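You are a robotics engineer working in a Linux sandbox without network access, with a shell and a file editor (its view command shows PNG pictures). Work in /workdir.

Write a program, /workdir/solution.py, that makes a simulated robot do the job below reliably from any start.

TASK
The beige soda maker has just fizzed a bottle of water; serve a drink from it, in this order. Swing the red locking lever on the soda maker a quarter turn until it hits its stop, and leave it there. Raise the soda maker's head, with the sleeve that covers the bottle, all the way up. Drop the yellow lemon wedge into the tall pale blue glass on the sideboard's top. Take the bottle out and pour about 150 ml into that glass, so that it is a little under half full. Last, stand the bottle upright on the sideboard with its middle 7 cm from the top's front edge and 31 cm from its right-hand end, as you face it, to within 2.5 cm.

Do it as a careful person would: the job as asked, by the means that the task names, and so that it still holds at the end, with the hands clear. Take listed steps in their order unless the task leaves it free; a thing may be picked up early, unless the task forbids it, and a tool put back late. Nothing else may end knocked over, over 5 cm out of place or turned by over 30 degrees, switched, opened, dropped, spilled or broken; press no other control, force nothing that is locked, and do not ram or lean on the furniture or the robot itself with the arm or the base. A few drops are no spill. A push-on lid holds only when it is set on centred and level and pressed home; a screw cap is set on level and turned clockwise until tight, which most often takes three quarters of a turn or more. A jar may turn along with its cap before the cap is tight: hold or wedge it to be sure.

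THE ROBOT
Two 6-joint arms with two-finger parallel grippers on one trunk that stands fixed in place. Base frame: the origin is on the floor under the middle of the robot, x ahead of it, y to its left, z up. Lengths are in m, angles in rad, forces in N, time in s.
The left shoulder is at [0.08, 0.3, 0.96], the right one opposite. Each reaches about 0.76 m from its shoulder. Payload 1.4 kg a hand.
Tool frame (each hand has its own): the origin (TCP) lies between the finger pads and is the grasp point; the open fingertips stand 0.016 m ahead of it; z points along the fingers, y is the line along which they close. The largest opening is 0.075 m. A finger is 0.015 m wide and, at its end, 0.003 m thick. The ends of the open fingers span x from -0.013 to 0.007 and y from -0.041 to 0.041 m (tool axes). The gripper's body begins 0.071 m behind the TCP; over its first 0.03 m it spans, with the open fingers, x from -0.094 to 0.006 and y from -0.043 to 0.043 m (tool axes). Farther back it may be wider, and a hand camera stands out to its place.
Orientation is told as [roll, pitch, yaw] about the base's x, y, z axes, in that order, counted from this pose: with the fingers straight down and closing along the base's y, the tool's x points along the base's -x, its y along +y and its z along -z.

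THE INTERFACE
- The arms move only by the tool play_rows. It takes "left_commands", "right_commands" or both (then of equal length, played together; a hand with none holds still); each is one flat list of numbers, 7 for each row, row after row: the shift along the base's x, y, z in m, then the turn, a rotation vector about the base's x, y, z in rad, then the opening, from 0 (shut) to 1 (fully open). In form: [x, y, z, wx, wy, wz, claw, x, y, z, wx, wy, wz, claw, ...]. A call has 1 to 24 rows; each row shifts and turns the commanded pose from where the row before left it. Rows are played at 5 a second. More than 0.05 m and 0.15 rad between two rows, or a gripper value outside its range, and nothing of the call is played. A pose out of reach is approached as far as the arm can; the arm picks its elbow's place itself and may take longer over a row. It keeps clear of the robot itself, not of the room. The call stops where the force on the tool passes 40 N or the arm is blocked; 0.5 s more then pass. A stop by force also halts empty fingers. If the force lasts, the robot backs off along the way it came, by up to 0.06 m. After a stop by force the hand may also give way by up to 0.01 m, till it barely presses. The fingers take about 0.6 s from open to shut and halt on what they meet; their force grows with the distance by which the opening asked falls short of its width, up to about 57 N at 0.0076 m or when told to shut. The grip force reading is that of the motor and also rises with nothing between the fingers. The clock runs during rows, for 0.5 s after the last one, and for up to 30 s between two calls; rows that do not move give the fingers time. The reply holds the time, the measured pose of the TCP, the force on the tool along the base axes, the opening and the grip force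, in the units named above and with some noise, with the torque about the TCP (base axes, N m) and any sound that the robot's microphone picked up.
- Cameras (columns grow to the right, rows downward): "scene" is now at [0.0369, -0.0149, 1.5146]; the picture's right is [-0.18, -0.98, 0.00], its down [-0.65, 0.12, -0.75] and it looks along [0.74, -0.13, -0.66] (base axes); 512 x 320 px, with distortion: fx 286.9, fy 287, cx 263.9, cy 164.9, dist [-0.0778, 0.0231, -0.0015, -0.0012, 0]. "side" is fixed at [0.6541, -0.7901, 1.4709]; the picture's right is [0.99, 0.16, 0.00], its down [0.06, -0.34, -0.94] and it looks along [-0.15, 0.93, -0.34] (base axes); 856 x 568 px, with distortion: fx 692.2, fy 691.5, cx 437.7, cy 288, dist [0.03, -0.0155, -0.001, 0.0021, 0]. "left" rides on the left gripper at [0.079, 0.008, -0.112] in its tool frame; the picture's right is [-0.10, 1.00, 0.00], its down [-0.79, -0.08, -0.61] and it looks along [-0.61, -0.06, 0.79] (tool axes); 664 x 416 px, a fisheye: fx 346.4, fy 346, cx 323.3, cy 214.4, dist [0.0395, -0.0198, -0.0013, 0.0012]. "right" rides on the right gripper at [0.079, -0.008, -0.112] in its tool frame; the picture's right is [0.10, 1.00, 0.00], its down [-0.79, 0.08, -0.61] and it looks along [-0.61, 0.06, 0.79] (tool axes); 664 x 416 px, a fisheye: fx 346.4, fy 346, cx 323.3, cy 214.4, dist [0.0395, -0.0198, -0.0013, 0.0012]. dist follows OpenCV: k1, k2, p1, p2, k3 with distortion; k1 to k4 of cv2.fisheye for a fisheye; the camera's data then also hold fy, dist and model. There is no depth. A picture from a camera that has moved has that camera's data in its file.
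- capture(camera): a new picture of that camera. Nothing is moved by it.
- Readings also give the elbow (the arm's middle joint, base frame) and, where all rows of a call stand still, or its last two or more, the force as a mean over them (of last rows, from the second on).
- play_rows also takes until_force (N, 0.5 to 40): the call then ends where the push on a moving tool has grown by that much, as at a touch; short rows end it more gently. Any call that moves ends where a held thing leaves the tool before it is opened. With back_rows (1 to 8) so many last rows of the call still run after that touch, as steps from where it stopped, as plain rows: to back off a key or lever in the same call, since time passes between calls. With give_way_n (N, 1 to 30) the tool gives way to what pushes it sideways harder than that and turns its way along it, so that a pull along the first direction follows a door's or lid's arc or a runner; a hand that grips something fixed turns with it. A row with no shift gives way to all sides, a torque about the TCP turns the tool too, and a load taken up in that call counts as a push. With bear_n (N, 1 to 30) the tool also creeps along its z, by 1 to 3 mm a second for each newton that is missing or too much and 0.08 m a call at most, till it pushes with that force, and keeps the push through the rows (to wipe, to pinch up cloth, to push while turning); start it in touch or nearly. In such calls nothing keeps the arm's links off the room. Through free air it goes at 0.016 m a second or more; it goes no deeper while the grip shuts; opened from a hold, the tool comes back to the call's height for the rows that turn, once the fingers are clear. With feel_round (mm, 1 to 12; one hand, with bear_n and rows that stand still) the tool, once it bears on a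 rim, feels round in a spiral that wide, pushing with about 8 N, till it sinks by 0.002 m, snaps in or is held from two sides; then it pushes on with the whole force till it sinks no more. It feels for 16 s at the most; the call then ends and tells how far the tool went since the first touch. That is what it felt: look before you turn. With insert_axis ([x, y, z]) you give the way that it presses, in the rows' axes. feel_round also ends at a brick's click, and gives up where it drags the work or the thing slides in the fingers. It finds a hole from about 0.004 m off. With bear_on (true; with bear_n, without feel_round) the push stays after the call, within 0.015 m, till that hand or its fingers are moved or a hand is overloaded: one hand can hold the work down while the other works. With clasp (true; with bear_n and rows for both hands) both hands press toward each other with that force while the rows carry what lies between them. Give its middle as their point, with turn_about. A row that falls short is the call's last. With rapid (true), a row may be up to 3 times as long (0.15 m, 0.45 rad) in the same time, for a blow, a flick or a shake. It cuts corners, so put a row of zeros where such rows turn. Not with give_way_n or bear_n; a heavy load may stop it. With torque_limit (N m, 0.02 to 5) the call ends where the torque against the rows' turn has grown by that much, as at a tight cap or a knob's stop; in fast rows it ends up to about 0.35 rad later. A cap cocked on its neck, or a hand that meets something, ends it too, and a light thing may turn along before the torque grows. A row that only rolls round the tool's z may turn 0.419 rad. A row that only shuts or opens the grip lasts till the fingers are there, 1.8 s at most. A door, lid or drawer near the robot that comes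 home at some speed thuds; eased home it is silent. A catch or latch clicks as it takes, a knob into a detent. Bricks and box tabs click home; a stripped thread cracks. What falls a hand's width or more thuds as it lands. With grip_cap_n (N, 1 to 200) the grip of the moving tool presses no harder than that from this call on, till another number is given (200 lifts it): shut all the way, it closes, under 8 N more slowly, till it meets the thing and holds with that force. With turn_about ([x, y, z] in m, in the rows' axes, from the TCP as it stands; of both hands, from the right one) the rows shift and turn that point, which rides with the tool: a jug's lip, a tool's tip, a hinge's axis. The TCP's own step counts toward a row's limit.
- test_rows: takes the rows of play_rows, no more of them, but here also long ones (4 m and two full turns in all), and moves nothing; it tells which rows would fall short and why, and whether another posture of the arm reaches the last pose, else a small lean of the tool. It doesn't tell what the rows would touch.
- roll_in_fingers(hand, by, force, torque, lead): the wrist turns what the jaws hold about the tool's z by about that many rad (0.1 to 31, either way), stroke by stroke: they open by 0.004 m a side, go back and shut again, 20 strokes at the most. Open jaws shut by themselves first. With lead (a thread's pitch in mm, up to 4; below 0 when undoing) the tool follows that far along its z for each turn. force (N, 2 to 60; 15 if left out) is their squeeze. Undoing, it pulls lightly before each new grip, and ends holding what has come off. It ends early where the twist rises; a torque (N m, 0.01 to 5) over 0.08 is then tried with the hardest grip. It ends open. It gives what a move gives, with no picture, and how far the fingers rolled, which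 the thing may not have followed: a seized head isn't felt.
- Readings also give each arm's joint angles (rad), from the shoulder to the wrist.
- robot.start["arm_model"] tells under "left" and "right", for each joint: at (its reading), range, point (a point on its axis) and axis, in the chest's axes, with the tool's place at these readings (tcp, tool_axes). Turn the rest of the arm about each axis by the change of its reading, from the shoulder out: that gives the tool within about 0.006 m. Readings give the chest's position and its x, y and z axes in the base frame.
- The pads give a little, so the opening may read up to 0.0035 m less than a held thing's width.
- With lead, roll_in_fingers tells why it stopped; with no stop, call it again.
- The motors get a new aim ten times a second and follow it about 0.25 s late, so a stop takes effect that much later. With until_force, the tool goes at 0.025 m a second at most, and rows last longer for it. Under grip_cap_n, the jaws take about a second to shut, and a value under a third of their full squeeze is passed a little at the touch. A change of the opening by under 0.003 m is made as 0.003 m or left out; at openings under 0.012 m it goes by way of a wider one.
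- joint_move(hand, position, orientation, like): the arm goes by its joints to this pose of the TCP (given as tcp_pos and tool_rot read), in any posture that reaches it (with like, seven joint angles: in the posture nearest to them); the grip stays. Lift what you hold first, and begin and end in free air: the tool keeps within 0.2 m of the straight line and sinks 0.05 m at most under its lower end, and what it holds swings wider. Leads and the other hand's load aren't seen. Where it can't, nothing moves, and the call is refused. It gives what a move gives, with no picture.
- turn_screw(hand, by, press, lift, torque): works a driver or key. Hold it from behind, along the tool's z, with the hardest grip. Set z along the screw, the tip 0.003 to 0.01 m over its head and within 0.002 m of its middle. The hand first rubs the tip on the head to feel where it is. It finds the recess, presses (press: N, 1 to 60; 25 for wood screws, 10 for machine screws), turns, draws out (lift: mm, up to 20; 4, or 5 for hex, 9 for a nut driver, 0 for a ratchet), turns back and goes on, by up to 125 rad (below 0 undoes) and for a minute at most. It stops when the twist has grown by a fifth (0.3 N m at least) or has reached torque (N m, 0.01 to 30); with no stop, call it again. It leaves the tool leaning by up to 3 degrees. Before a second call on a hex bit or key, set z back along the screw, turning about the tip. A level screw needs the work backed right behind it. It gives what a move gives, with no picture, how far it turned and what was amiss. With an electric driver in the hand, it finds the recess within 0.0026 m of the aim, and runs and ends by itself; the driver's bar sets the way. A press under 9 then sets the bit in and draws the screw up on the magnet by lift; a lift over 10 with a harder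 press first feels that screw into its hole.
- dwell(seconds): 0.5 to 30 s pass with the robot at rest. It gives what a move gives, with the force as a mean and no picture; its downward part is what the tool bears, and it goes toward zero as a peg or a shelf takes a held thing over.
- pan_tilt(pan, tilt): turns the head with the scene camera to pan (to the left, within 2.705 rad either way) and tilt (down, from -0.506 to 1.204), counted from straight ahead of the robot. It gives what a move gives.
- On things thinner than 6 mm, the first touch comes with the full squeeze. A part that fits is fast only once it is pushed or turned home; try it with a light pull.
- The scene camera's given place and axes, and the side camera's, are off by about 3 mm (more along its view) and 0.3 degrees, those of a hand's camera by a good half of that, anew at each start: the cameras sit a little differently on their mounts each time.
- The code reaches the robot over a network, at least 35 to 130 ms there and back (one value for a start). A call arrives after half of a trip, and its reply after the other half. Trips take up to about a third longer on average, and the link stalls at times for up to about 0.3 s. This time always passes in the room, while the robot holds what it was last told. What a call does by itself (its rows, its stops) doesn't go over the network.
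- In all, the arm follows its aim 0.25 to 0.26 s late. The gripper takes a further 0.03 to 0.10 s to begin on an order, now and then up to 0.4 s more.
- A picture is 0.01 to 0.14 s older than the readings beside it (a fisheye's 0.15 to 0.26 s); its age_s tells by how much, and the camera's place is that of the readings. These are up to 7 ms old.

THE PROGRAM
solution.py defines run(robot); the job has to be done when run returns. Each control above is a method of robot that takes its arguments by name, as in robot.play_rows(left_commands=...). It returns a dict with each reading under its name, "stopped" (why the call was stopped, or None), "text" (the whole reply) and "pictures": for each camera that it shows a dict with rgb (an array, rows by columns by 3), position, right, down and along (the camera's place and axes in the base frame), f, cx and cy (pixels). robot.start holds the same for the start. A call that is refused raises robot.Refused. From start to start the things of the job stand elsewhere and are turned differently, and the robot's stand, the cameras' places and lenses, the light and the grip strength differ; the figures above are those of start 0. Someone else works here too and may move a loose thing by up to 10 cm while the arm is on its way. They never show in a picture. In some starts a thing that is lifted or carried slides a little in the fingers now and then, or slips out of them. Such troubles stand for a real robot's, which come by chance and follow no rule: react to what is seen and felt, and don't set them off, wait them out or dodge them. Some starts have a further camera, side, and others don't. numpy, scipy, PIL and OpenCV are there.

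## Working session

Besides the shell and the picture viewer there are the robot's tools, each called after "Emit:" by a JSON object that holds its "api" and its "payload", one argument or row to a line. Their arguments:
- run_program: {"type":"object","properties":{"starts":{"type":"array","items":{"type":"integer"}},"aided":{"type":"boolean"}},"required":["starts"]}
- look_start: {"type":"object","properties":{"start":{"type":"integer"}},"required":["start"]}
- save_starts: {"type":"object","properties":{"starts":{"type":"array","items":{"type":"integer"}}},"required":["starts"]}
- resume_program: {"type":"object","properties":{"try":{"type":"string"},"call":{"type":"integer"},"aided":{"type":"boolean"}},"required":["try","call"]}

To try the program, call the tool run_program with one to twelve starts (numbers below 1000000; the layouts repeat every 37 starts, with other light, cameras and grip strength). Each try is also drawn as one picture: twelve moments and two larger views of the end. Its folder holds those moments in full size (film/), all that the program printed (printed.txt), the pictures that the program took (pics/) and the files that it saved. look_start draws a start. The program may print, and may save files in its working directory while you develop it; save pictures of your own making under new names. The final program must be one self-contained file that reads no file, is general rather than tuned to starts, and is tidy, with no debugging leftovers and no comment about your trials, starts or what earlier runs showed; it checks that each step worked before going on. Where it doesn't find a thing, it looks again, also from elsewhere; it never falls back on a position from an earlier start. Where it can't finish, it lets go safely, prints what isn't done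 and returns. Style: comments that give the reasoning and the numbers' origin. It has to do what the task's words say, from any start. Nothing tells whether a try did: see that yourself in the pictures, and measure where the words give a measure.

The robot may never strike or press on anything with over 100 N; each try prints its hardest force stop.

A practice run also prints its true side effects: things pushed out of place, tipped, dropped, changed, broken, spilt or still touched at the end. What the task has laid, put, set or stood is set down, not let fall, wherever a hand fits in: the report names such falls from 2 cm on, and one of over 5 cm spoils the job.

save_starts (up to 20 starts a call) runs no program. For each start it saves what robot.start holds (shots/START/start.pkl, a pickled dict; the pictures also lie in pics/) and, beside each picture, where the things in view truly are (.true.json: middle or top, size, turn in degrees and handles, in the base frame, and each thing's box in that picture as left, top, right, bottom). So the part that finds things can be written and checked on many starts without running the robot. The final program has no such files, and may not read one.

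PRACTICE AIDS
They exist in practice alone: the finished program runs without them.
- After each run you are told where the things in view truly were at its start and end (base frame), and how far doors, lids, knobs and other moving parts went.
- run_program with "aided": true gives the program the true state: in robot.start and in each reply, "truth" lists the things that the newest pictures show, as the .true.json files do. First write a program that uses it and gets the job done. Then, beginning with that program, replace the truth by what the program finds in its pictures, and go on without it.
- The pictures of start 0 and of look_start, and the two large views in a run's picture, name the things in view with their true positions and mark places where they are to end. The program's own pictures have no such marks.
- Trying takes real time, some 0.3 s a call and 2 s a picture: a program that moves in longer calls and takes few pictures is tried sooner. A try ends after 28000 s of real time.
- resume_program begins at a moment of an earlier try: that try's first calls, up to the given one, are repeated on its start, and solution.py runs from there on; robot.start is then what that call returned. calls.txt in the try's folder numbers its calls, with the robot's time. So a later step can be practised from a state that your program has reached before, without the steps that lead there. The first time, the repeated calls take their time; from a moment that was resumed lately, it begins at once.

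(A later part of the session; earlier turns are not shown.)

```bash
cd /workdir; ls; ls src dev; wc -l src/*.py dev/*.py; cat build.sh
```

```text
__pycache__
build.sh
dev
geo.py
mont.py
pics
runs
shots
solution.py
src
start0
tab.py
v
dev:
__pycache__
calib.py
devlib.py
e1.py
e_both.py
exp_common.py
fit.py
fric.py
kin.py
lag.py
lever_search.py
lib.py
model.py
offs.py
rec.py
shape.json
shape1.json
show.py
t1.py
t2.py

src:
10_geom.py
20_vision.py
25_things.py
30_arm.py
   259 src/10_geom.py
   254 src/20_vision.py
    71 src/25_things.py
   158 src/30_arm.py
    47 dev/calib.py
    38 dev/devlib.py
    19 dev/e1.py
    29 dev/e_both.py
    46 dev/exp_common.py
   124 dev/fit.py
    24 dev/fric.py
    40 dev/kin.py
    17 dev/lag.py
    41 dev/lever_search.py
   742 dev/lib.py
    39 dev/model.py
    27 dev/offs.py
    38 dev/rec.py
    16 dev/show.py
    10 dev/t1.py
    15 dev/t2.py
  2054 total
#!/bin/bash
# build.sh exp.py : library + experiment ; build.sh : the final program
cd /workdir
if [ -n "$1" ]; then cat $(ls src/[0-8]*.py) "$1" > solution.py; else cat src/*.py > solution.py; fi
cat $(ls src/[0-8]*.py) > dev/lib.py
python3 -m py_compile solution.py && echo built
```

```bash
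cd /workdir; cat src/0*.py src/10_geom.py
```

```text
import itertools

import cv2
import numpy as np
from scipy.ndimage import maximum_filter
from scipy.spatial import ConvexHull
from scipy.spatial.transform import Rotation


class Trouble(Exception):
    """A step that can't be done or didn't work."""


# ---------------------------------------------------------------- small geometry

UP = np.array([0.0, 0.0, 1.0])
deg = np.radians


def unit(v):
    return v / (np.linalg.norm(v, axis=-1, keepdims=True) + 1e-12)


def turn(v):
    return Rotation.from_rotvec(v).as_matrix()


def turn_of(R):
    return Rotation.from_matrix(R).as_rotvec()


def about(axis, angle):
    """Rotation about the x (0), y (1) or z (2) axis; the angle may be an array."""
    c, s = np.cos(angle), np.sin(angle)
    R = np.zeros(np.shape(angle) + (3, 3))
    i, j = (axis + 1) % 3, (axis + 2) % 3
    R[..., axis, axis], R[..., i, i], R[..., j, j], R[..., j, i], R[..., i, j] = 1, c, c, s, -s
    return R


def heading(angle):
    return np.array([np.cos(angle), np.sin(angle), 0.0])


def wrap(angle):
    return (angle + np.pi) % (2 * np.pi) - np.pi


FINGERS_DOWN = np.diag([-1.0, 1.0, -1.0])


def aim(yaw, pitch, roll=0.0):
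    """Tool axes with the fingers along yaw, pitch above level; at roll 0 the camera hangs below."""
    return about(2, yaw) @ about(1, -np.pi / 2 - pitch) @ FINGERS_DOWN @ about(2, roll)


def between(a, b, step=0.01, angle=0.06):
    """Poses (place, axes) on the straight way from a to b, without a."""
    d, w = b[0] - a[0], turn_of(b[1] @ a[1].T)
    n = max(1, int(np.ceil(max(np.linalg.norm(d) / step, np.linalg.norm(w) / angle))))
    return [(a[0] + d * k / n, turn(w * k / n) @ a[1]) for k in range(1, n + 1)]


def along(poses, step=0.01, angle=0.06):
    return poses[:1] + [p for a, b in zip(poses, poses[1:]) for p in between(a, b, step, angle)]


# ---------------------------------------------------------------- the arms' kinematics and shape
# Lengths and ranges are those of robot.start["arm_model"], without its idle third joint.

SIDE = {"left": 1.0, "right": -1.0}
UPPER_ARM, FOREARM, FOREARM_KINK, WRIST = 0.264, 0.2522, 0.240, 0.0741
WRIST_TO_TCP = np.array([0.0441, 0.0, 0.1662])
JOINT_LOW = np.array([-2.583, -1.536, 0.035, -1.536, 0.035, -2.059])
JOINT_HIGH = np.array([3.019, 2.059, 3.054, 1.536, 3.107, 2.059])
FULL_GAP = 0.075


def mount(side):
    return np.array([0.06, 0.3 * SIDE[side], 0.96])


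def bearing(side, point):
    d = point - mount(side)
    return np.arctan2(d[1], d[0])


def stance_of(side, poses):
    """Each pose as the arm's swing, the knuckle's reach and height, and the wrist's pitch, yaw and roll."""
    P, R = np.array([p[0] for p in poses]), np.array([p[1] for p in poses])
    W = P - R @ WRIST_TO_TCP - mount(side)
    swing = np.arctan2(W[:, 1], W[:, 0])
    R = about(2, -swing) @ R
    x, z = R[:, :, 0], R[:, :, 2]
    tip = (np.arctan2(z[:, 0], z[:, 2]) + np.pi / 2) % (2 * np.pi) - np.pi / 2
    x0 = np.stack([np.cos(tip), 0 * tip, -np.sin(tip)], 1)
    return np.stack([swing, np.hypot(W[:, 0], W[:, 1]) - WRIST * np.sin(tip), W[:, 2] - WRIST * np.cos(tip), tip,
                     np.arcsin(np.clip(z[:, 1], -1, 1)),
                     np.arctan2((x * np.cross(z, x0)).sum(1), (x * x0).sum(1))], 1)


def poses_of(side, stances):
    swing, r, h, tip, yaw, roll = np.transpose(stances)
    R = about(2, swing) @ about(1, tip) @ about(0, -yaw) @ about(2, roll)
    r, h = r + WRIST * np.sin(tip), h + WRIST * np.cos(tip)
    return list(zip(mount(side) + np.stack([r * np.cos(swing), r * np.sin(swing), h], 1) + R @ WRIST_TO_TCP, R))


def joints_for(side, poses):
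    """Joint angles (elbow up) for each pose, and the spare reach in m (below 0: out of reach)."""
    s, (swing, r, h, tip, yaw, roll) = SIDE[side], stance_of(side, poses).T
    span = np.hypot(r - 0.02, h)
    bend = np.arccos(np.clip((span ** 2 - UPPER_ARM ** 2 - FOREARM ** 2) / (2 * UPPER_ARM * FOREARM), -1, 1))
    lean = np.arctan2(r - 0.02, h) - np.arctan2(FOREARM * np.sin(bend), UPPER_ARM + FOREARM * np.cos(bend))
    Q = np.stack([-s * swing, lean, bend + FOREARM_KINK, tip - lean - bend - FOREARM_KINK,
                  np.pi / 2 + s * yaw, -s * roll], 1)
    # A radian short of a joint's end counts like 0.1 m of reach.
    spare = np.minimum(UPPER_ARM + FOREARM - span, 0.1 * np.minimum(Q - JOINT_LOW, JOINT_HIGH - Q).min(1))
    return Q, spare


def links_at(side, Q):
    """The TCP's places and axes for rows of joint angles, and balls that fill the arm up to the wrist."""
    s, Q = SIDE[side], np.atleast_2d(Q)
    swing = about(2, -s * Q[:, 0])

    def ray_at(angle):
        return (swing @ np.stack([np.sin(angle), 0 * angle, np.cos(angle)], 1)[..., None])[..., 0]

    tip = Q[:, 1] + Q[:, 2] + Q[:, 3]
    shoulder = mount(side) + 0.02 * swing[:, :, 0]
    elbow = shoulder + UPPER_ARM * ray_at(Q[:, 1])
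    knuckle = elbow + FOREARM * ray_at(Q[:, 1] + Q[:, 2] - FOREARM_KINK)
    wrist = knuckle + WRIST * ray_at(tip)
    R = swing @ about(1, tip) @ about(0, -s * (Q[:, 4] - np.pi / 2)) @ about(2, -s * Q[:, 5])
    heel, outward = elbow + 0.06 * ray_at(Q[:, 1] + Q[:, 2] - np.pi / 2), ray_at(tip - np.pi / 2)
    balls = [shoulder + (elbow - shoulder) * t for t in (0.35, 0.55, 0.75, 1.0)]
    balls += [heel + (knuckle - heel) * t for t in np.linspace(0, 1, 7)]
    balls += [(knuckle + wrist) / 2, wrist + 0.045 * outward, wrist + 0.07 * outward]
    return wrist + R @ WRIST_TO_TCP, R, np.stack(balls, 1)


# Radii of those balls, measured in pictures: upper arm, elbow, forearm, wrist and its motor.
LINK_RADII = np.array([0.04] * 3 + [0.055] + [0.04] * 7 + [0.038, 0.04, 0.04])
# Sections of a finger, measured likewise: z, x from, x to, thickness. It is a tapering plate.
FINGER = np.array([[0.016, -0.009, 0.006, 0.003], [-0.012, -0.028, 0.008, 0.007],
                   [-0.055, -0.060, 0.011, 0.024], [-0.080, -0.075, 0.011, 0.024]])


def finger_points(gap, sign, depths=FINGER[:, 0], across=2):
    cut = [[np.interp(-z, -FINGER[:, 0], FINGER[:, k]) for k in (1, 2, 3)] for z in depths]
    return np.array([[x, sign * y, z] for z, (x0, x1, thick) in zip(depths, cut)
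                     for x in np.linspace(x0, x1, across) for y in (gap / 2, gap / 2 + thick)])


def hand_balls(side, gap):
    """Balls (x, y, z, radius in the tool frame) that fill a hand: fingers, body, motor and camera."""
    depths = [0.016, 0.004, -0.012, -0.026, -0.04, -0.055, -0.07]
    balls = [[*p, 0.001] for sign in (1, -1) for p in finger_points(gap, sign, depths, 3)]
    balls += [[x, y, -0.086, 0.016] for x in (-0.079, -0.056, -0.032, -0.009) for y in (-0.028, 0, 0.028)]
    balls += [[-0.044, 0, z, 0.036] for z in (-0.115, -0.145, -0.175)]
    balls += [[x, 0.005 * SIDE[side], -0.122, 0.009] for x in (0.0, 0.017, 0.034, 0.051, 0.068)]
    return np.array(balls + [[0.086, 0.008 * SIDE[side], -0.12, 0.021]])


# ---------------------------------------------------------------- what is in the way

def block(middle, yaw, half_a, half_b, low, high, corner=0.0):
    """An upright box with rounded upright edges, as a row of numbers."""
    return [middle[0], middle[1], yaw, half_a, half_b, low, high, corner]


def post(middle, radius, low, high):
    return block(middle, 0.0, radius, radius, low, high, radius)


def distance_to(blocks, P):
    """Signed distance from each point to the nearest block."""
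    x, y, yaw, half_a, half_b, low, high, corner = np.asarray(blocks).T
    dx, dy = P[..., 0, None] - x, P[..., 1, None] - y
    a = np.abs(dx * np.cos(yaw) + dy * np.sin(yaw)) - half_a + corner
    b = np.abs(dy * np.cos(yaw) - dx * np.sin(yaw)) - half_b + corner
    flat = np.hypot(np.maximum(a, 0), np.maximum(b, 0)) + np.minimum(np.maximum(a, b), 0) - corner
    tall = np.maximum(low - P[..., 2, None], P[..., 2, None] - high)
    return (np.hypot(np.maximum(flat, 0), np.maximum(tall, 0)) + np.minimum(np.maximum(flat, tall), 0)).min(-1)


def clearance(side, Q, balls, blocks):
    """For each row of joint angles, the least gap between the blocks and the arm with these tool balls."""
    P, R, links = links_at(side, Q)
    tool = P[:, None] + balls[:, :3] @ R.transpose(0, 2, 1)
    return np.minimum((distance_to(blocks, tool) - balls[:, 3]).min(1),
                      (distance_to(blocks, links) - LINK_RADII).min(1))


JOINT_WEIGHT = np.array([0.6, 0.55, 0.45, 0.25, 0.2, 0.13])  # m that the hand sweeps per radian


def joint_line(a, b, step=0.015):
    return np.linspace(a, b, 2 + int(np.abs((b - a) * JOINT_WEIGHT).sum() / step))


def find_way(start, goal, room, wanted):
    """Corners of a way through joint space on which room(Q) stays at wanted, or None (RRT-Connect).

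    Near an end that has less room than that, the way only has to gain room as it leaves."""
    ends = [(q, room(q[None])[0] - 0.004) for q in (start, goal)]

    def free_steps(a, b):
        Q = joint_line(a, b)
        need = np.min([np.full(len(Q), wanted)] + [had + 0.06 * np.abs((Q - q) * JOINT_WEIGHT).sum(1)
                                                   for q, had in ends], 0)
        bad = np.nonzero(room(Q) < need)[0]
        return Q, len(Q) if not len(bad) else bad[0]

    def is_free(a, b):
        Q, n = free_steps(a, b)
        return n == len(Q)

    if is_free(start, goal):
        return [start, goal]
    rng = np.random.default_rng(0)
    trees, way = [[(start, -1)], [(goal, -1)]], None
    for k in range(1200):
        target = start + (goal - start) * rng.random() + rng.normal(size=6) * [0.3, 0.6, 0.6, 0.6, 0.4, 0.4]
        target = np.clip(target, JOINT_LOW + 0.08, JOINT_HIGH - 0.08)
        target[2] = max(target[2], FOREARM_KINK + 0.2)
        reached = []
        for tree in (trees[k % 2], trees[1 - k % 2]):
            near = int(np.argmin([np.abs((q - target) * JOINT_WEIGHT).sum() for q, _ in tree]))
            Q, n = free_steps(tree[near][0], target)
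            if n < len(Q) and n < 4:
                break
            reached.append(n == len(Q))
            target = Q[n - 1 if n == len(Q) else n - 2]
            tree.append((target, near))
        if len(reached) == 2 and reached[1]:
            halves = []
            for tree in trees:
                chain, i = [], len(tree) - 1
                while i >= 0:
                    chain.append(tree[i][0])
                    i = tree[i][1]
                halves.append(chain)
            way = halves[0][::-1] + halves[1][1:]
            break
    if way is None:
        return None
    Q = np.concatenate([joint_line(a, b, 0.03) for a, b in zip(way, way[1:])])
    for _ in range(2):  # cut the corners, from either end in turn
        way, i = [Q[0]], 0
        while i < len(Q) - 1:
            i = next((j for j in range(len(Q) - 1, i + 1, -2) if is_free(Q[i], Q[j])), i + 1)
            way.append(Q[i])
        way = way[::-1]
        Q = np.concatenate([joint_line(a, b, 0.03) for a, b in zip(way, way[1:])])
    return way

cat: 'src/0*.py': No such file or directory
```

```bash
cd /workdir; cat src/20_vision.py src/25_things.py
```

```text
# ---------------------------------------------------------------- pictures

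class View:
    """A picture with its camera. hidden marks pixels that show the robot itself."""

    def __init__(self, camera):
        self.rgb, self.f = camera["rgb"], camera["f"]
        self.eye = np.asarray(camera["position"], float)
        self.axes = np.array([camera["right"], camera["down"], camera["along"]], float)
        self.focal = np.array([self.f, camera.get("fy", self.f)])
        self.centre = np.array([camera["cx"], camera["cy"]])
        self.fisheye = camera.get("model") == "fisheye"
        self.k = np.r_[camera.get("dist", []), np.zeros(5)]
        self.height, self.width = self.rgb.shape[:2]
        self.hidden = np.zeros((self.height, self.width), np.uint8)
        # Logarithms make the light's strength and cast drop out of all differences.
        # The channels are brightness, red against blue, and green against the two.
        r, g, b = np.moveaxis(np.log(self.rgb.astype(np.float32) + 12), 2, 0)
        self.tones = cv2.GaussianBlur(np.dstack([(r + g + b) / 3, 2 * (r - b), 2 * g - r - b]), (0, 0), 0.7)
        self._edges = None

    def _bend(self, a, b):
        k1, k2, p1, p2, k3 = self.k[:5]
        rr = a * a + b * b
        return (1 + rr * (k1 + rr * (k2 + rr * k3)), 2 * p1 * a * b + p2 * (rr + 2 * a * a),
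                p1 * (rr + 2 * b * b) + 2 * p2 * a * b)

    def _swell(self, angle):
        return np.polyval([*self.k[3::-1], 1], angle * angle)

    def pixel(self, P):
        x, y, z = np.moveaxis((np.asarray(P) - self.eye) @ self.axes.T, -1, 0)
        if self.fisheye:
            r = np.hypot(x, y) + 1e-12
            angle = np.minimum(np.arctan2(r, z), 1.6)
            u, v = np.array([x, y]) / r * angle * self._swell(angle)
        else:
            z = np.maximum(z, 0.4 * np.hypot(x, y) + 1e-6)  # the lens model holds only near the picture
            scale, du, dv = self._bend(x / z, y / z)
            u, v = x / z * scale + du, y / z * scale + dv
        return np.stack([u, v], -1) * self.focal + self.centre

    def ray(self, pixels):
        u, v = np.moveaxis((np.asarray(pixels, float) - self.centre) / self.focal, -1, 0)
        if self.fisheye:
            angle = r = np.hypot(u, v) + 1e-12
            for _ in range(10):
                angle = r / self._swell(angle)
            d = [u / r * np.sin(angle), v / r * np.sin(angle), np.cos(angle)]
        else:
            a, b = u, v
            for _ in range(20):
                scale, du, dv = self._bend(a, b)
                a, b = (u - du) / scale, (v - dv) / scale
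            d = [a, b, np.ones_like(a)]
        return unit(np.stack(d, -1) @ self.axes)

    def on_level(self, pixels, z):
        d = self.ray(pixels)
        return self.eye + d * (z - self.eye[2]) / d[..., 2:]

    def correct(self, shift, twist):
        """Move the camera to where it was found to be."""
        self.eye, self.axes = self.eye + shift, self.axes @ twist.T

    def sample(self, pixels, image=None):
        q = np.asarray(pixels, np.float32)
        return cv2.remap(self.tones if image is None else image, q[..., 0], q[..., 1], cv2.INTER_LINEAR,
                         borderMode=cv2.BORDER_REPLICATE)

    def shows(self, pixels, margin=3):
        u, v = np.moveaxis(np.round(pixels).astype(int), -1, 0)
        inside = (u >= margin) & (u < self.width - margin) & (v >= margin) & (v < self.height - margin)
        return inside & (self.hidden[np.clip(v, 0, self.height - 1), np.clip(u, 0, self.width - 1)] == 0)

    def rim(self, solid):
        """Indices of the corners on a convex solid's outline."""
        d = solid - self.eye
        w = unit(unit(d).mean(0))
        u = unit(np.cross(w, [0.01, 0.02, 1.0]))
        flat = np.stack([d @ u, d @ np.cross(w, u)], 1) / np.maximum(d @ w, 1e-3)[:, None]
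        return ConvexHull(flat, qhull_options="QJ").vertices

    def cover(self, solid, grow=0):
        """Mask of the pixels that a convex solid covers."""
        corners = solid[self.rim(solid)]
        loop = np.linspace(corners, np.roll(corners, -1, 0), 8, endpoint=False, axis=1).reshape(-1, 3)
        mask = np.zeros_like(self.hidden)
        cv2.fillPoly(mask, [np.round(self.pixel(loop)).astype(np.int32)], 1)
        return cv2.dilate(mask, np.ones((2 * grow + 1,) * 2, np.uint8))

    def edges(self):
        """Twelve maps, one per direction, of how clear an edge across that direction is (0 to 1)."""
        if self._edges is None:
            soft = cv2.GaussianBlur(self.tones, (0, 0), 0.8)
            gx, gy = cv2.Sobel(soft, -1, 1, 0) / 8, cv2.Sobel(soft, -1, 0, 1) / 8
            size = [np.linalg.norm(gx * np.float32(np.cos(t)) + gy * np.float32(np.sin(t)), axis=2)
                    for t in np.arange(12) * np.pi / 12]
            lead = [np.maximum(size[k] - 1.5 * size[k - 6], 0) * (self.hidden == 0) for k in range(12)]
            self._edges = np.array([cv2.GaussianBlur(e / (e + 0.03), (0, 0), 1.2) for e in lead])
        return self._edges

    def blobs(self, mask, least):
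        """The pixels (u, v) of each patch of the mask, largest first."""
        count, labels, stats, _ = cv2.connectedComponentsWithStats((mask & (self.hidden == 0)).astype(np.uint8))
        order = sorted((k for k in range(1, count) if stats[k, 4] >= least), key=lambda k: -stats[k, 4])
        return [np.argwhere(labels == k)[:, ::-1] for k in order]


# ---------------------------------------------------------------- fitting shapes to a picture's edges
# A shape is a function from a few numbers (place, turn, ...) to named convex solids. Those whose
# name begins with "clear" hide nothing.

def rounded_box(a, b, z, corner=0.0, edge=0.0):
    """Corners of a box over the ranges a, b, z; corner rounds its upright edges, edge its level ones."""
    steps = [(edge - edge * np.cos(t), edge - edge * np.sin(t)) for t in (deg([0, 45, 90]) if edge else [0])]
    middles = [(a[1] - corner, b[1] - corner), (a[0] + corner, b[1] - corner),
               (a[0] + corner, b[0] + corner), (a[1] - corner, b[0] + corner)]
    return np.array([[ma + (corner - inset) * np.cos(t), mb + (corner - inset) * np.sin(t), level]
                     for rise, inset in steps for level in (z[0] + rise, z[1] - rise)
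                     for k, (ma, mb) in enumerate(middles)
                     for t in deg(90 * k + np.linspace(0, 90, 5 if corner else 1))])


def lathe(*profile):
    """Corners of a round solid from (radius, height) pairs."""
    t = np.arange(32) * np.pi / 16
    return np.concatenate([np.stack([r * np.cos(t), r * np.sin(t), z + 0 * t], 1) for r, z in profile])


def behind(solid, eye, P):
    """Which points the solid hides from the eye. It counts 1.5 mm smaller, so as not to hide its own skin."""
    planes = ConvexHull(solid).equations
    near, far = (Q @ planes[:, :3].T + planes[:, 3] + 0.0015 for Q in (eye, P))
    t = near / (near - far + 1e-12)
    enters, leaves = np.where((near > 0) & (far < 0), t, 0).max(1), np.where((near < 0) & (far > 0), t, 1).min(1)
    return (enters < leaves) & ~((near > 0) & (far > 0)).any(1)


class Outline:
    """Points along the visible outlines of solids, which can be followed as the solids move."""

    def __init__(self, view, solids, spacing):
        self.view, rows, first = view, [], 0
        for k, solid in enumerate(solids.values()):
            i = view.rim(solid)
            j, d = np.roll(i, -1), solid - view.eye
            length = np.linalg.norm(unit(d[j]) - unit(d[i]), axis=1) * view.f
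            ends = np.r_[0, np.cumsum(length)]
            s = np.arange(spacing / 2, ends[-1], spacing)
            e = np.searchsorted(ends, s) - 1
            t, far = (s - ends[e]) / length[e], np.linalg.norm(d, axis=1)
            t = t * far[i[e]] / (t * far[i[e]] + (1 - t) * far[j[e]])
            rows.append([i[e] + first, j[e] + first, t, np.full(len(t), k)])
            first += len(solid)
        self.i, self.j, self.t, part = (np.concatenate(column) for column in zip(*rows))
        P = self.points(solids)
        keep = view.shows(view.pixel(P)) & ((P - view.eye) @ view.axes[2] > 0.02)
        for k, (name, solid) in enumerate(solids.items()):
            if not name.startswith("clear"):
                others = keep & (part != k)
                keep[others] = ~behind(solid, view.eye, P[others])
        self.i, self.j, self.t = self.i[keep], self.j[keep], self.t[keep]
        self.names = np.array(list(solids))[part[keep]]
        self.pixels = view.pixel(P[keep])
        self.tangents = unit(view.pixel(self.points(solids, 1e-3)) - self.pixels)
        self.normals = self.tangents @ [[0, 1], [-1, 0]]

    def points(self, solids, further=0.0):
        V = np.concatenate(list(solids.values()))
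        return V[self.i] + (self.t[:, None] + further) * (V[self.j] - V[self.i])

    def slopes(self, shape, x, spread):
        """The points' pixels at x, and how far they move for one spread of each number."""
        at = [self.view.pixel(self.points(shape(x + 0.01 * dx))) for dx in np.vstack([0 * spread, np.diag(spread)])]
        return at[0], 100 * (np.stack(at[1:], 2) - at[0][..., None])

    def steps(self, reach):
        """Along each point's normal: the offsets of the picture's edges, and their clearness (0 to 1)."""
        s = np.arange(-reach - 1, reach + 1.01, 0.5)
        across = self.pixels[:, None] + s[:, None] * self.normals[:, None]
        tones = np.mean([self.view.sample(across + a * self.tangents[:, None]) for a in (-1.5, 0, 1.5)], 0)
        g = np.linalg.norm(tones[:, 2:] - tones[:, :-2], axis=2)
        a, b, c = g[:, :-2], g[:, 1:-1], g[:, 2:]
        offsets = s[2:-2] + 0.25 * np.clip((c - a) / np.maximum(2 * b - a - c, 1e-6), -1, 1)
        return offsets, np.where((b >= a) & (b > c), b * b / (b * b + 0.04 ** 2), 0)


class Fit:
    """The numbers x found, how well each outline point lies on an edge (0 to 1), and x's uncertainty."""

    def __init__(self, x, hits=np.zeros(0), names=np.zeros(0, str), error=None):
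        self.x, self.hits, self.names, self.error = x, hits, names, error
        self.score = float(hits.mean()) if len(hits) else 0.0

    def part(self, name):
        hits = self.hits[self.names == name]
        return float(hits.mean()) if len(hits) >= 4 else 0.0


def settle(view, shape, x, guess, spread, widths=(3.0, 1.8, 1.1), spacing=3.0):
    """Pull the outline onto the edges near it, in ever narrower bands (px); guess +- spread is the prior."""
    for width in widths:
        line = Outline(view, shape(x), spacing)
        if len(line.pixels) < 10:
            return Fit(x)
        A = np.einsum("ij,ijk->ik", line.normals, line.slopes(shape, x, spread)[1])
        offsets, clearness = line.steps(int(3 * width) + 2)
        z = np.zeros(len(x))
        for _ in range(6):
            pull = clearness * np.exp(-0.5 * ((offsets - (A @ z)[:, None]) / width) ** 2)
            total = pull.sum(1)
            # Neighbouring points err alike, so four of them count as one.
            weight = total / (total + 0.25) / (4 * width ** 2)
            H = A.T @ (A * weight[:, None]) + np.eye(len(x))
            z = np.linalg.solve(H, A.T @ (weight * (pull * offsets).sum(1) / (total + 1e-9)) + (guess - x) / spread)
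        x = x + z * spread
    return Fit(x, pull.max(1), line.names, np.sqrt(np.diag(np.linalg.inv(H))) * spread)


def seek(view, shape, guess, spread, reach, scales=(0.94, 1.0, 1.06), rolls=(-0.05, 0.0, 0.05), tries=3):
    """Slide the outline over the picture by up to reach px, then settle it from the best places."""
    line = Outline(view, shape(guess), 6.0)
    if len(line.pixels) < 8:
        return Fit(guess)
    pad = reach + 40
    maps = np.pad(view.edges(), ((0, 0), (pad, pad), (pad, pad)))
    kinds = np.round(np.arctan2(line.normals[:, 1], line.normals[:, 0]) * 12 / np.pi).astype(int) % 12
    middle, places = line.pixels.mean(0), []
    for scale, roll in itertools.product(scales, rolls):
        q = middle + (line.pixels - middle) @ (scale * about(2, roll)[:2, :2]).T
        cells = np.clip(np.round(q).astype(int), -39, [view.width + 38, view.height + 38]) + pad
        match = sum(maps[k, v - reach:v + reach + 1:2, u - reach:u + reach + 1:2] for k, (u, v) in zip(kinds, cells))
        for v, u in np.argwhere((match == maximum_filter(match, 5)) & (match > 0.8 * match.max())):
            places.append((match[v, u], q + [2 * u - reach, 2 * v - reach]))
    tried, fits = [], [Fit(guess)]
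    for _, q in sorted(places, key=lambda place: -place[0]):
        if len(tried) < tries and all(np.abs(q - other).max() > 5 for other in tried):
            tried.append(q)
            x = guess
            for _ in range(2):
                pixels, A = line.slopes(shape, x, spread)
                A, miss = A.reshape(-1, len(x)) / 12, (q - pixels).ravel() / 12
                x = x + spread * np.linalg.solve(A.T @ A + np.eye(len(x)), A.T @ miss + (guess - x) / spread)
            fits.append(settle(view, shape, x, guess, spread))
    return max(fits, key=lambda fit: fit.score)


def as_seen(solids, eye, x):
    """The solids as they appear if the camera is off by the shift x[:3] and the turn x[3:6]."""
    R = turn(x[3:6])
    return {name: eye + (solid - eye - x[:3]) @ R for name, solid in solids.items()}


# ---------------------------------------------------------------- the things
# Their sizes were measured in calibrated pictures. Where they stand is always seen anew.

TOP = 0.86  # height of the sideboard's top
# The maker's frame: origin under the nozzle, a toward its back, b to its left, z from the floor.
PIVOT = np.array([0.050, -0.058, 1.185])  # the lever's shaft, at half height of its red flag
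HEAD_TRAVEL = 0.135
TAB_UNDERSIDE = 1.1227
BASE_TOP = 0.874
MAKER_BODY = {
    "base": rounded_box((-0.0705, 0.160), (-0.065, 0.065), (TOP, BASE_TOP), 0.04, 0.003),
    "column": rounded_box((0.0594, 0.1557), (-0.0502, 0.0502), (BASE_TOP, 1.30), 0.0285, 0.0065),
    "rail": rounded_box((0.0577, 0.0604), (-0.0113, 0.0113), (1.09, 1.2895))}
MAKER_HEAD = {
    "head": rounded_box((-0.0493, 0.0562), (-0.04, 0.04), (1.1124, 1.1553), 0.025, 0.0095),
    "tab": rounded_box((-0.0746, -0.0483), (-0.025, 0.025), (TAB_UNDERSIDE, 1.1326), 0.002, 0.002),
    "collar": lathe((0.0233, 1.1042), (0.0233, 1.1134))}
FLAG = rounded_box((-0.0038, 0.0038), (-0.0305, 0.018), (-0.012, 0.012), 0.002, 0.002)
# The bottle, from its foot up: body, cone and neck.
BOTTLE_R, NECK_R, SHOULDER_H, NECK_H, BOTTLE_H = 0.04, 0.0165, 0.1575, 0.213, 0.23
BOTTLE = {"clear body": lathe((BOTTLE_R, 0), (BOTTLE_R, SHOULDER_H), (NECK_R, NECK_H))}
GLASS_R, GLASS_FOOT_R, GLASS_H = 0.036, 0.030, 0.13


class Maker:
    def __init__(self, x, y, yaw):
        self.origin, self.yaw = np.array([x, y, 0.0]), yaw
        self.lever, self.lift = 0.0, 0.0

    def place(self, local):
        return self.origin + np.asarray(local) @ about(2, self.yaw).T

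    def local(self, point):
        return (np.asarray(point) - self.origin) @ about(2, self.yaw)

    def solids(self, lever=None, lift=None, bottle=True):
        lever, lift = self.lever if lever is None else lever, self.lift if lift is None else lift
        parts = {**MAKER_BODY, **{name: solid + lift * UP for name, solid in MAKER_HEAD.items()},
                 "flag": PIVOT + FLAG @ about(2, lever).T}
        if bottle:
            parts.update({name: solid + BASE_TOP * UP for name, solid in BOTTLE.items()})
        return {name: self.place(solid) for name, solid in parts.items()}

    def body_blocks(self):
        return [block(self.place([0.045, 0, 0]), self.yaw, 0.115, 0.065, TOP, BASE_TOP, 0.04),
                block(self.place([0.107, 0, 0]), self.yaw, 0.05, 0.05, TOP, 1.30, 0.028),
                block(self.place([0.075, -0.055, 0]), self.yaw, 0.032, 0.014, 1.14, 1.153)]  # the lever's bracket

    def head_blocks(self, lift=None):
        """Head, fizz button, nozzle and, last, the tab."""
        z = self.lift if lift is None else lift
        return [block(self.place([0.003, 0, 0]), self.yaw, 0.053, 0.04, 1.104 + z, 1.148 + z, 0.025),
                block(self.place([0.003, 0, 0]), self.yaw, 0.048, 0.035, 1.104 + z, 1.156 + z, 0.02),
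                post(self.place([0.005, 0, 0]), 0.022, 1.15 + z, 1.164 + z),
                post(self.origin, 0.003, 0.975 + z, 1.11 + z),
                block(self.place([-0.06, 0, 0]), self.yaw, 0.015, 0.025, TAB_UNDERSIDE + z, 1.133 + z)]

    def lever_blocks(self, angle=None):
        """The red flag and the steel latch under it."""
        yaw = self.yaw + (self.lever if angle is None else angle)
        pivot, left = self.place(PIVOT), heading(yaw + np.pi / 2)
        return [block(pivot - 0.006 * left, yaw, 0.004, 0.0245, 1.173, 1.197),
                block(pivot + 0.017 * left, yaw, 0.005, 0.023, 1.156, 1.168)]


def bottle_blocks(foot):
    z = foot[2]
    return [post(foot, BOTTLE_R, z, z + 0.172), post(foot, 0.034, z, z + 0.192), post(foot, 0.026, z, z + NECK_H),
            post(foot, NECK_R, z, z + BOTTLE_H)]
```

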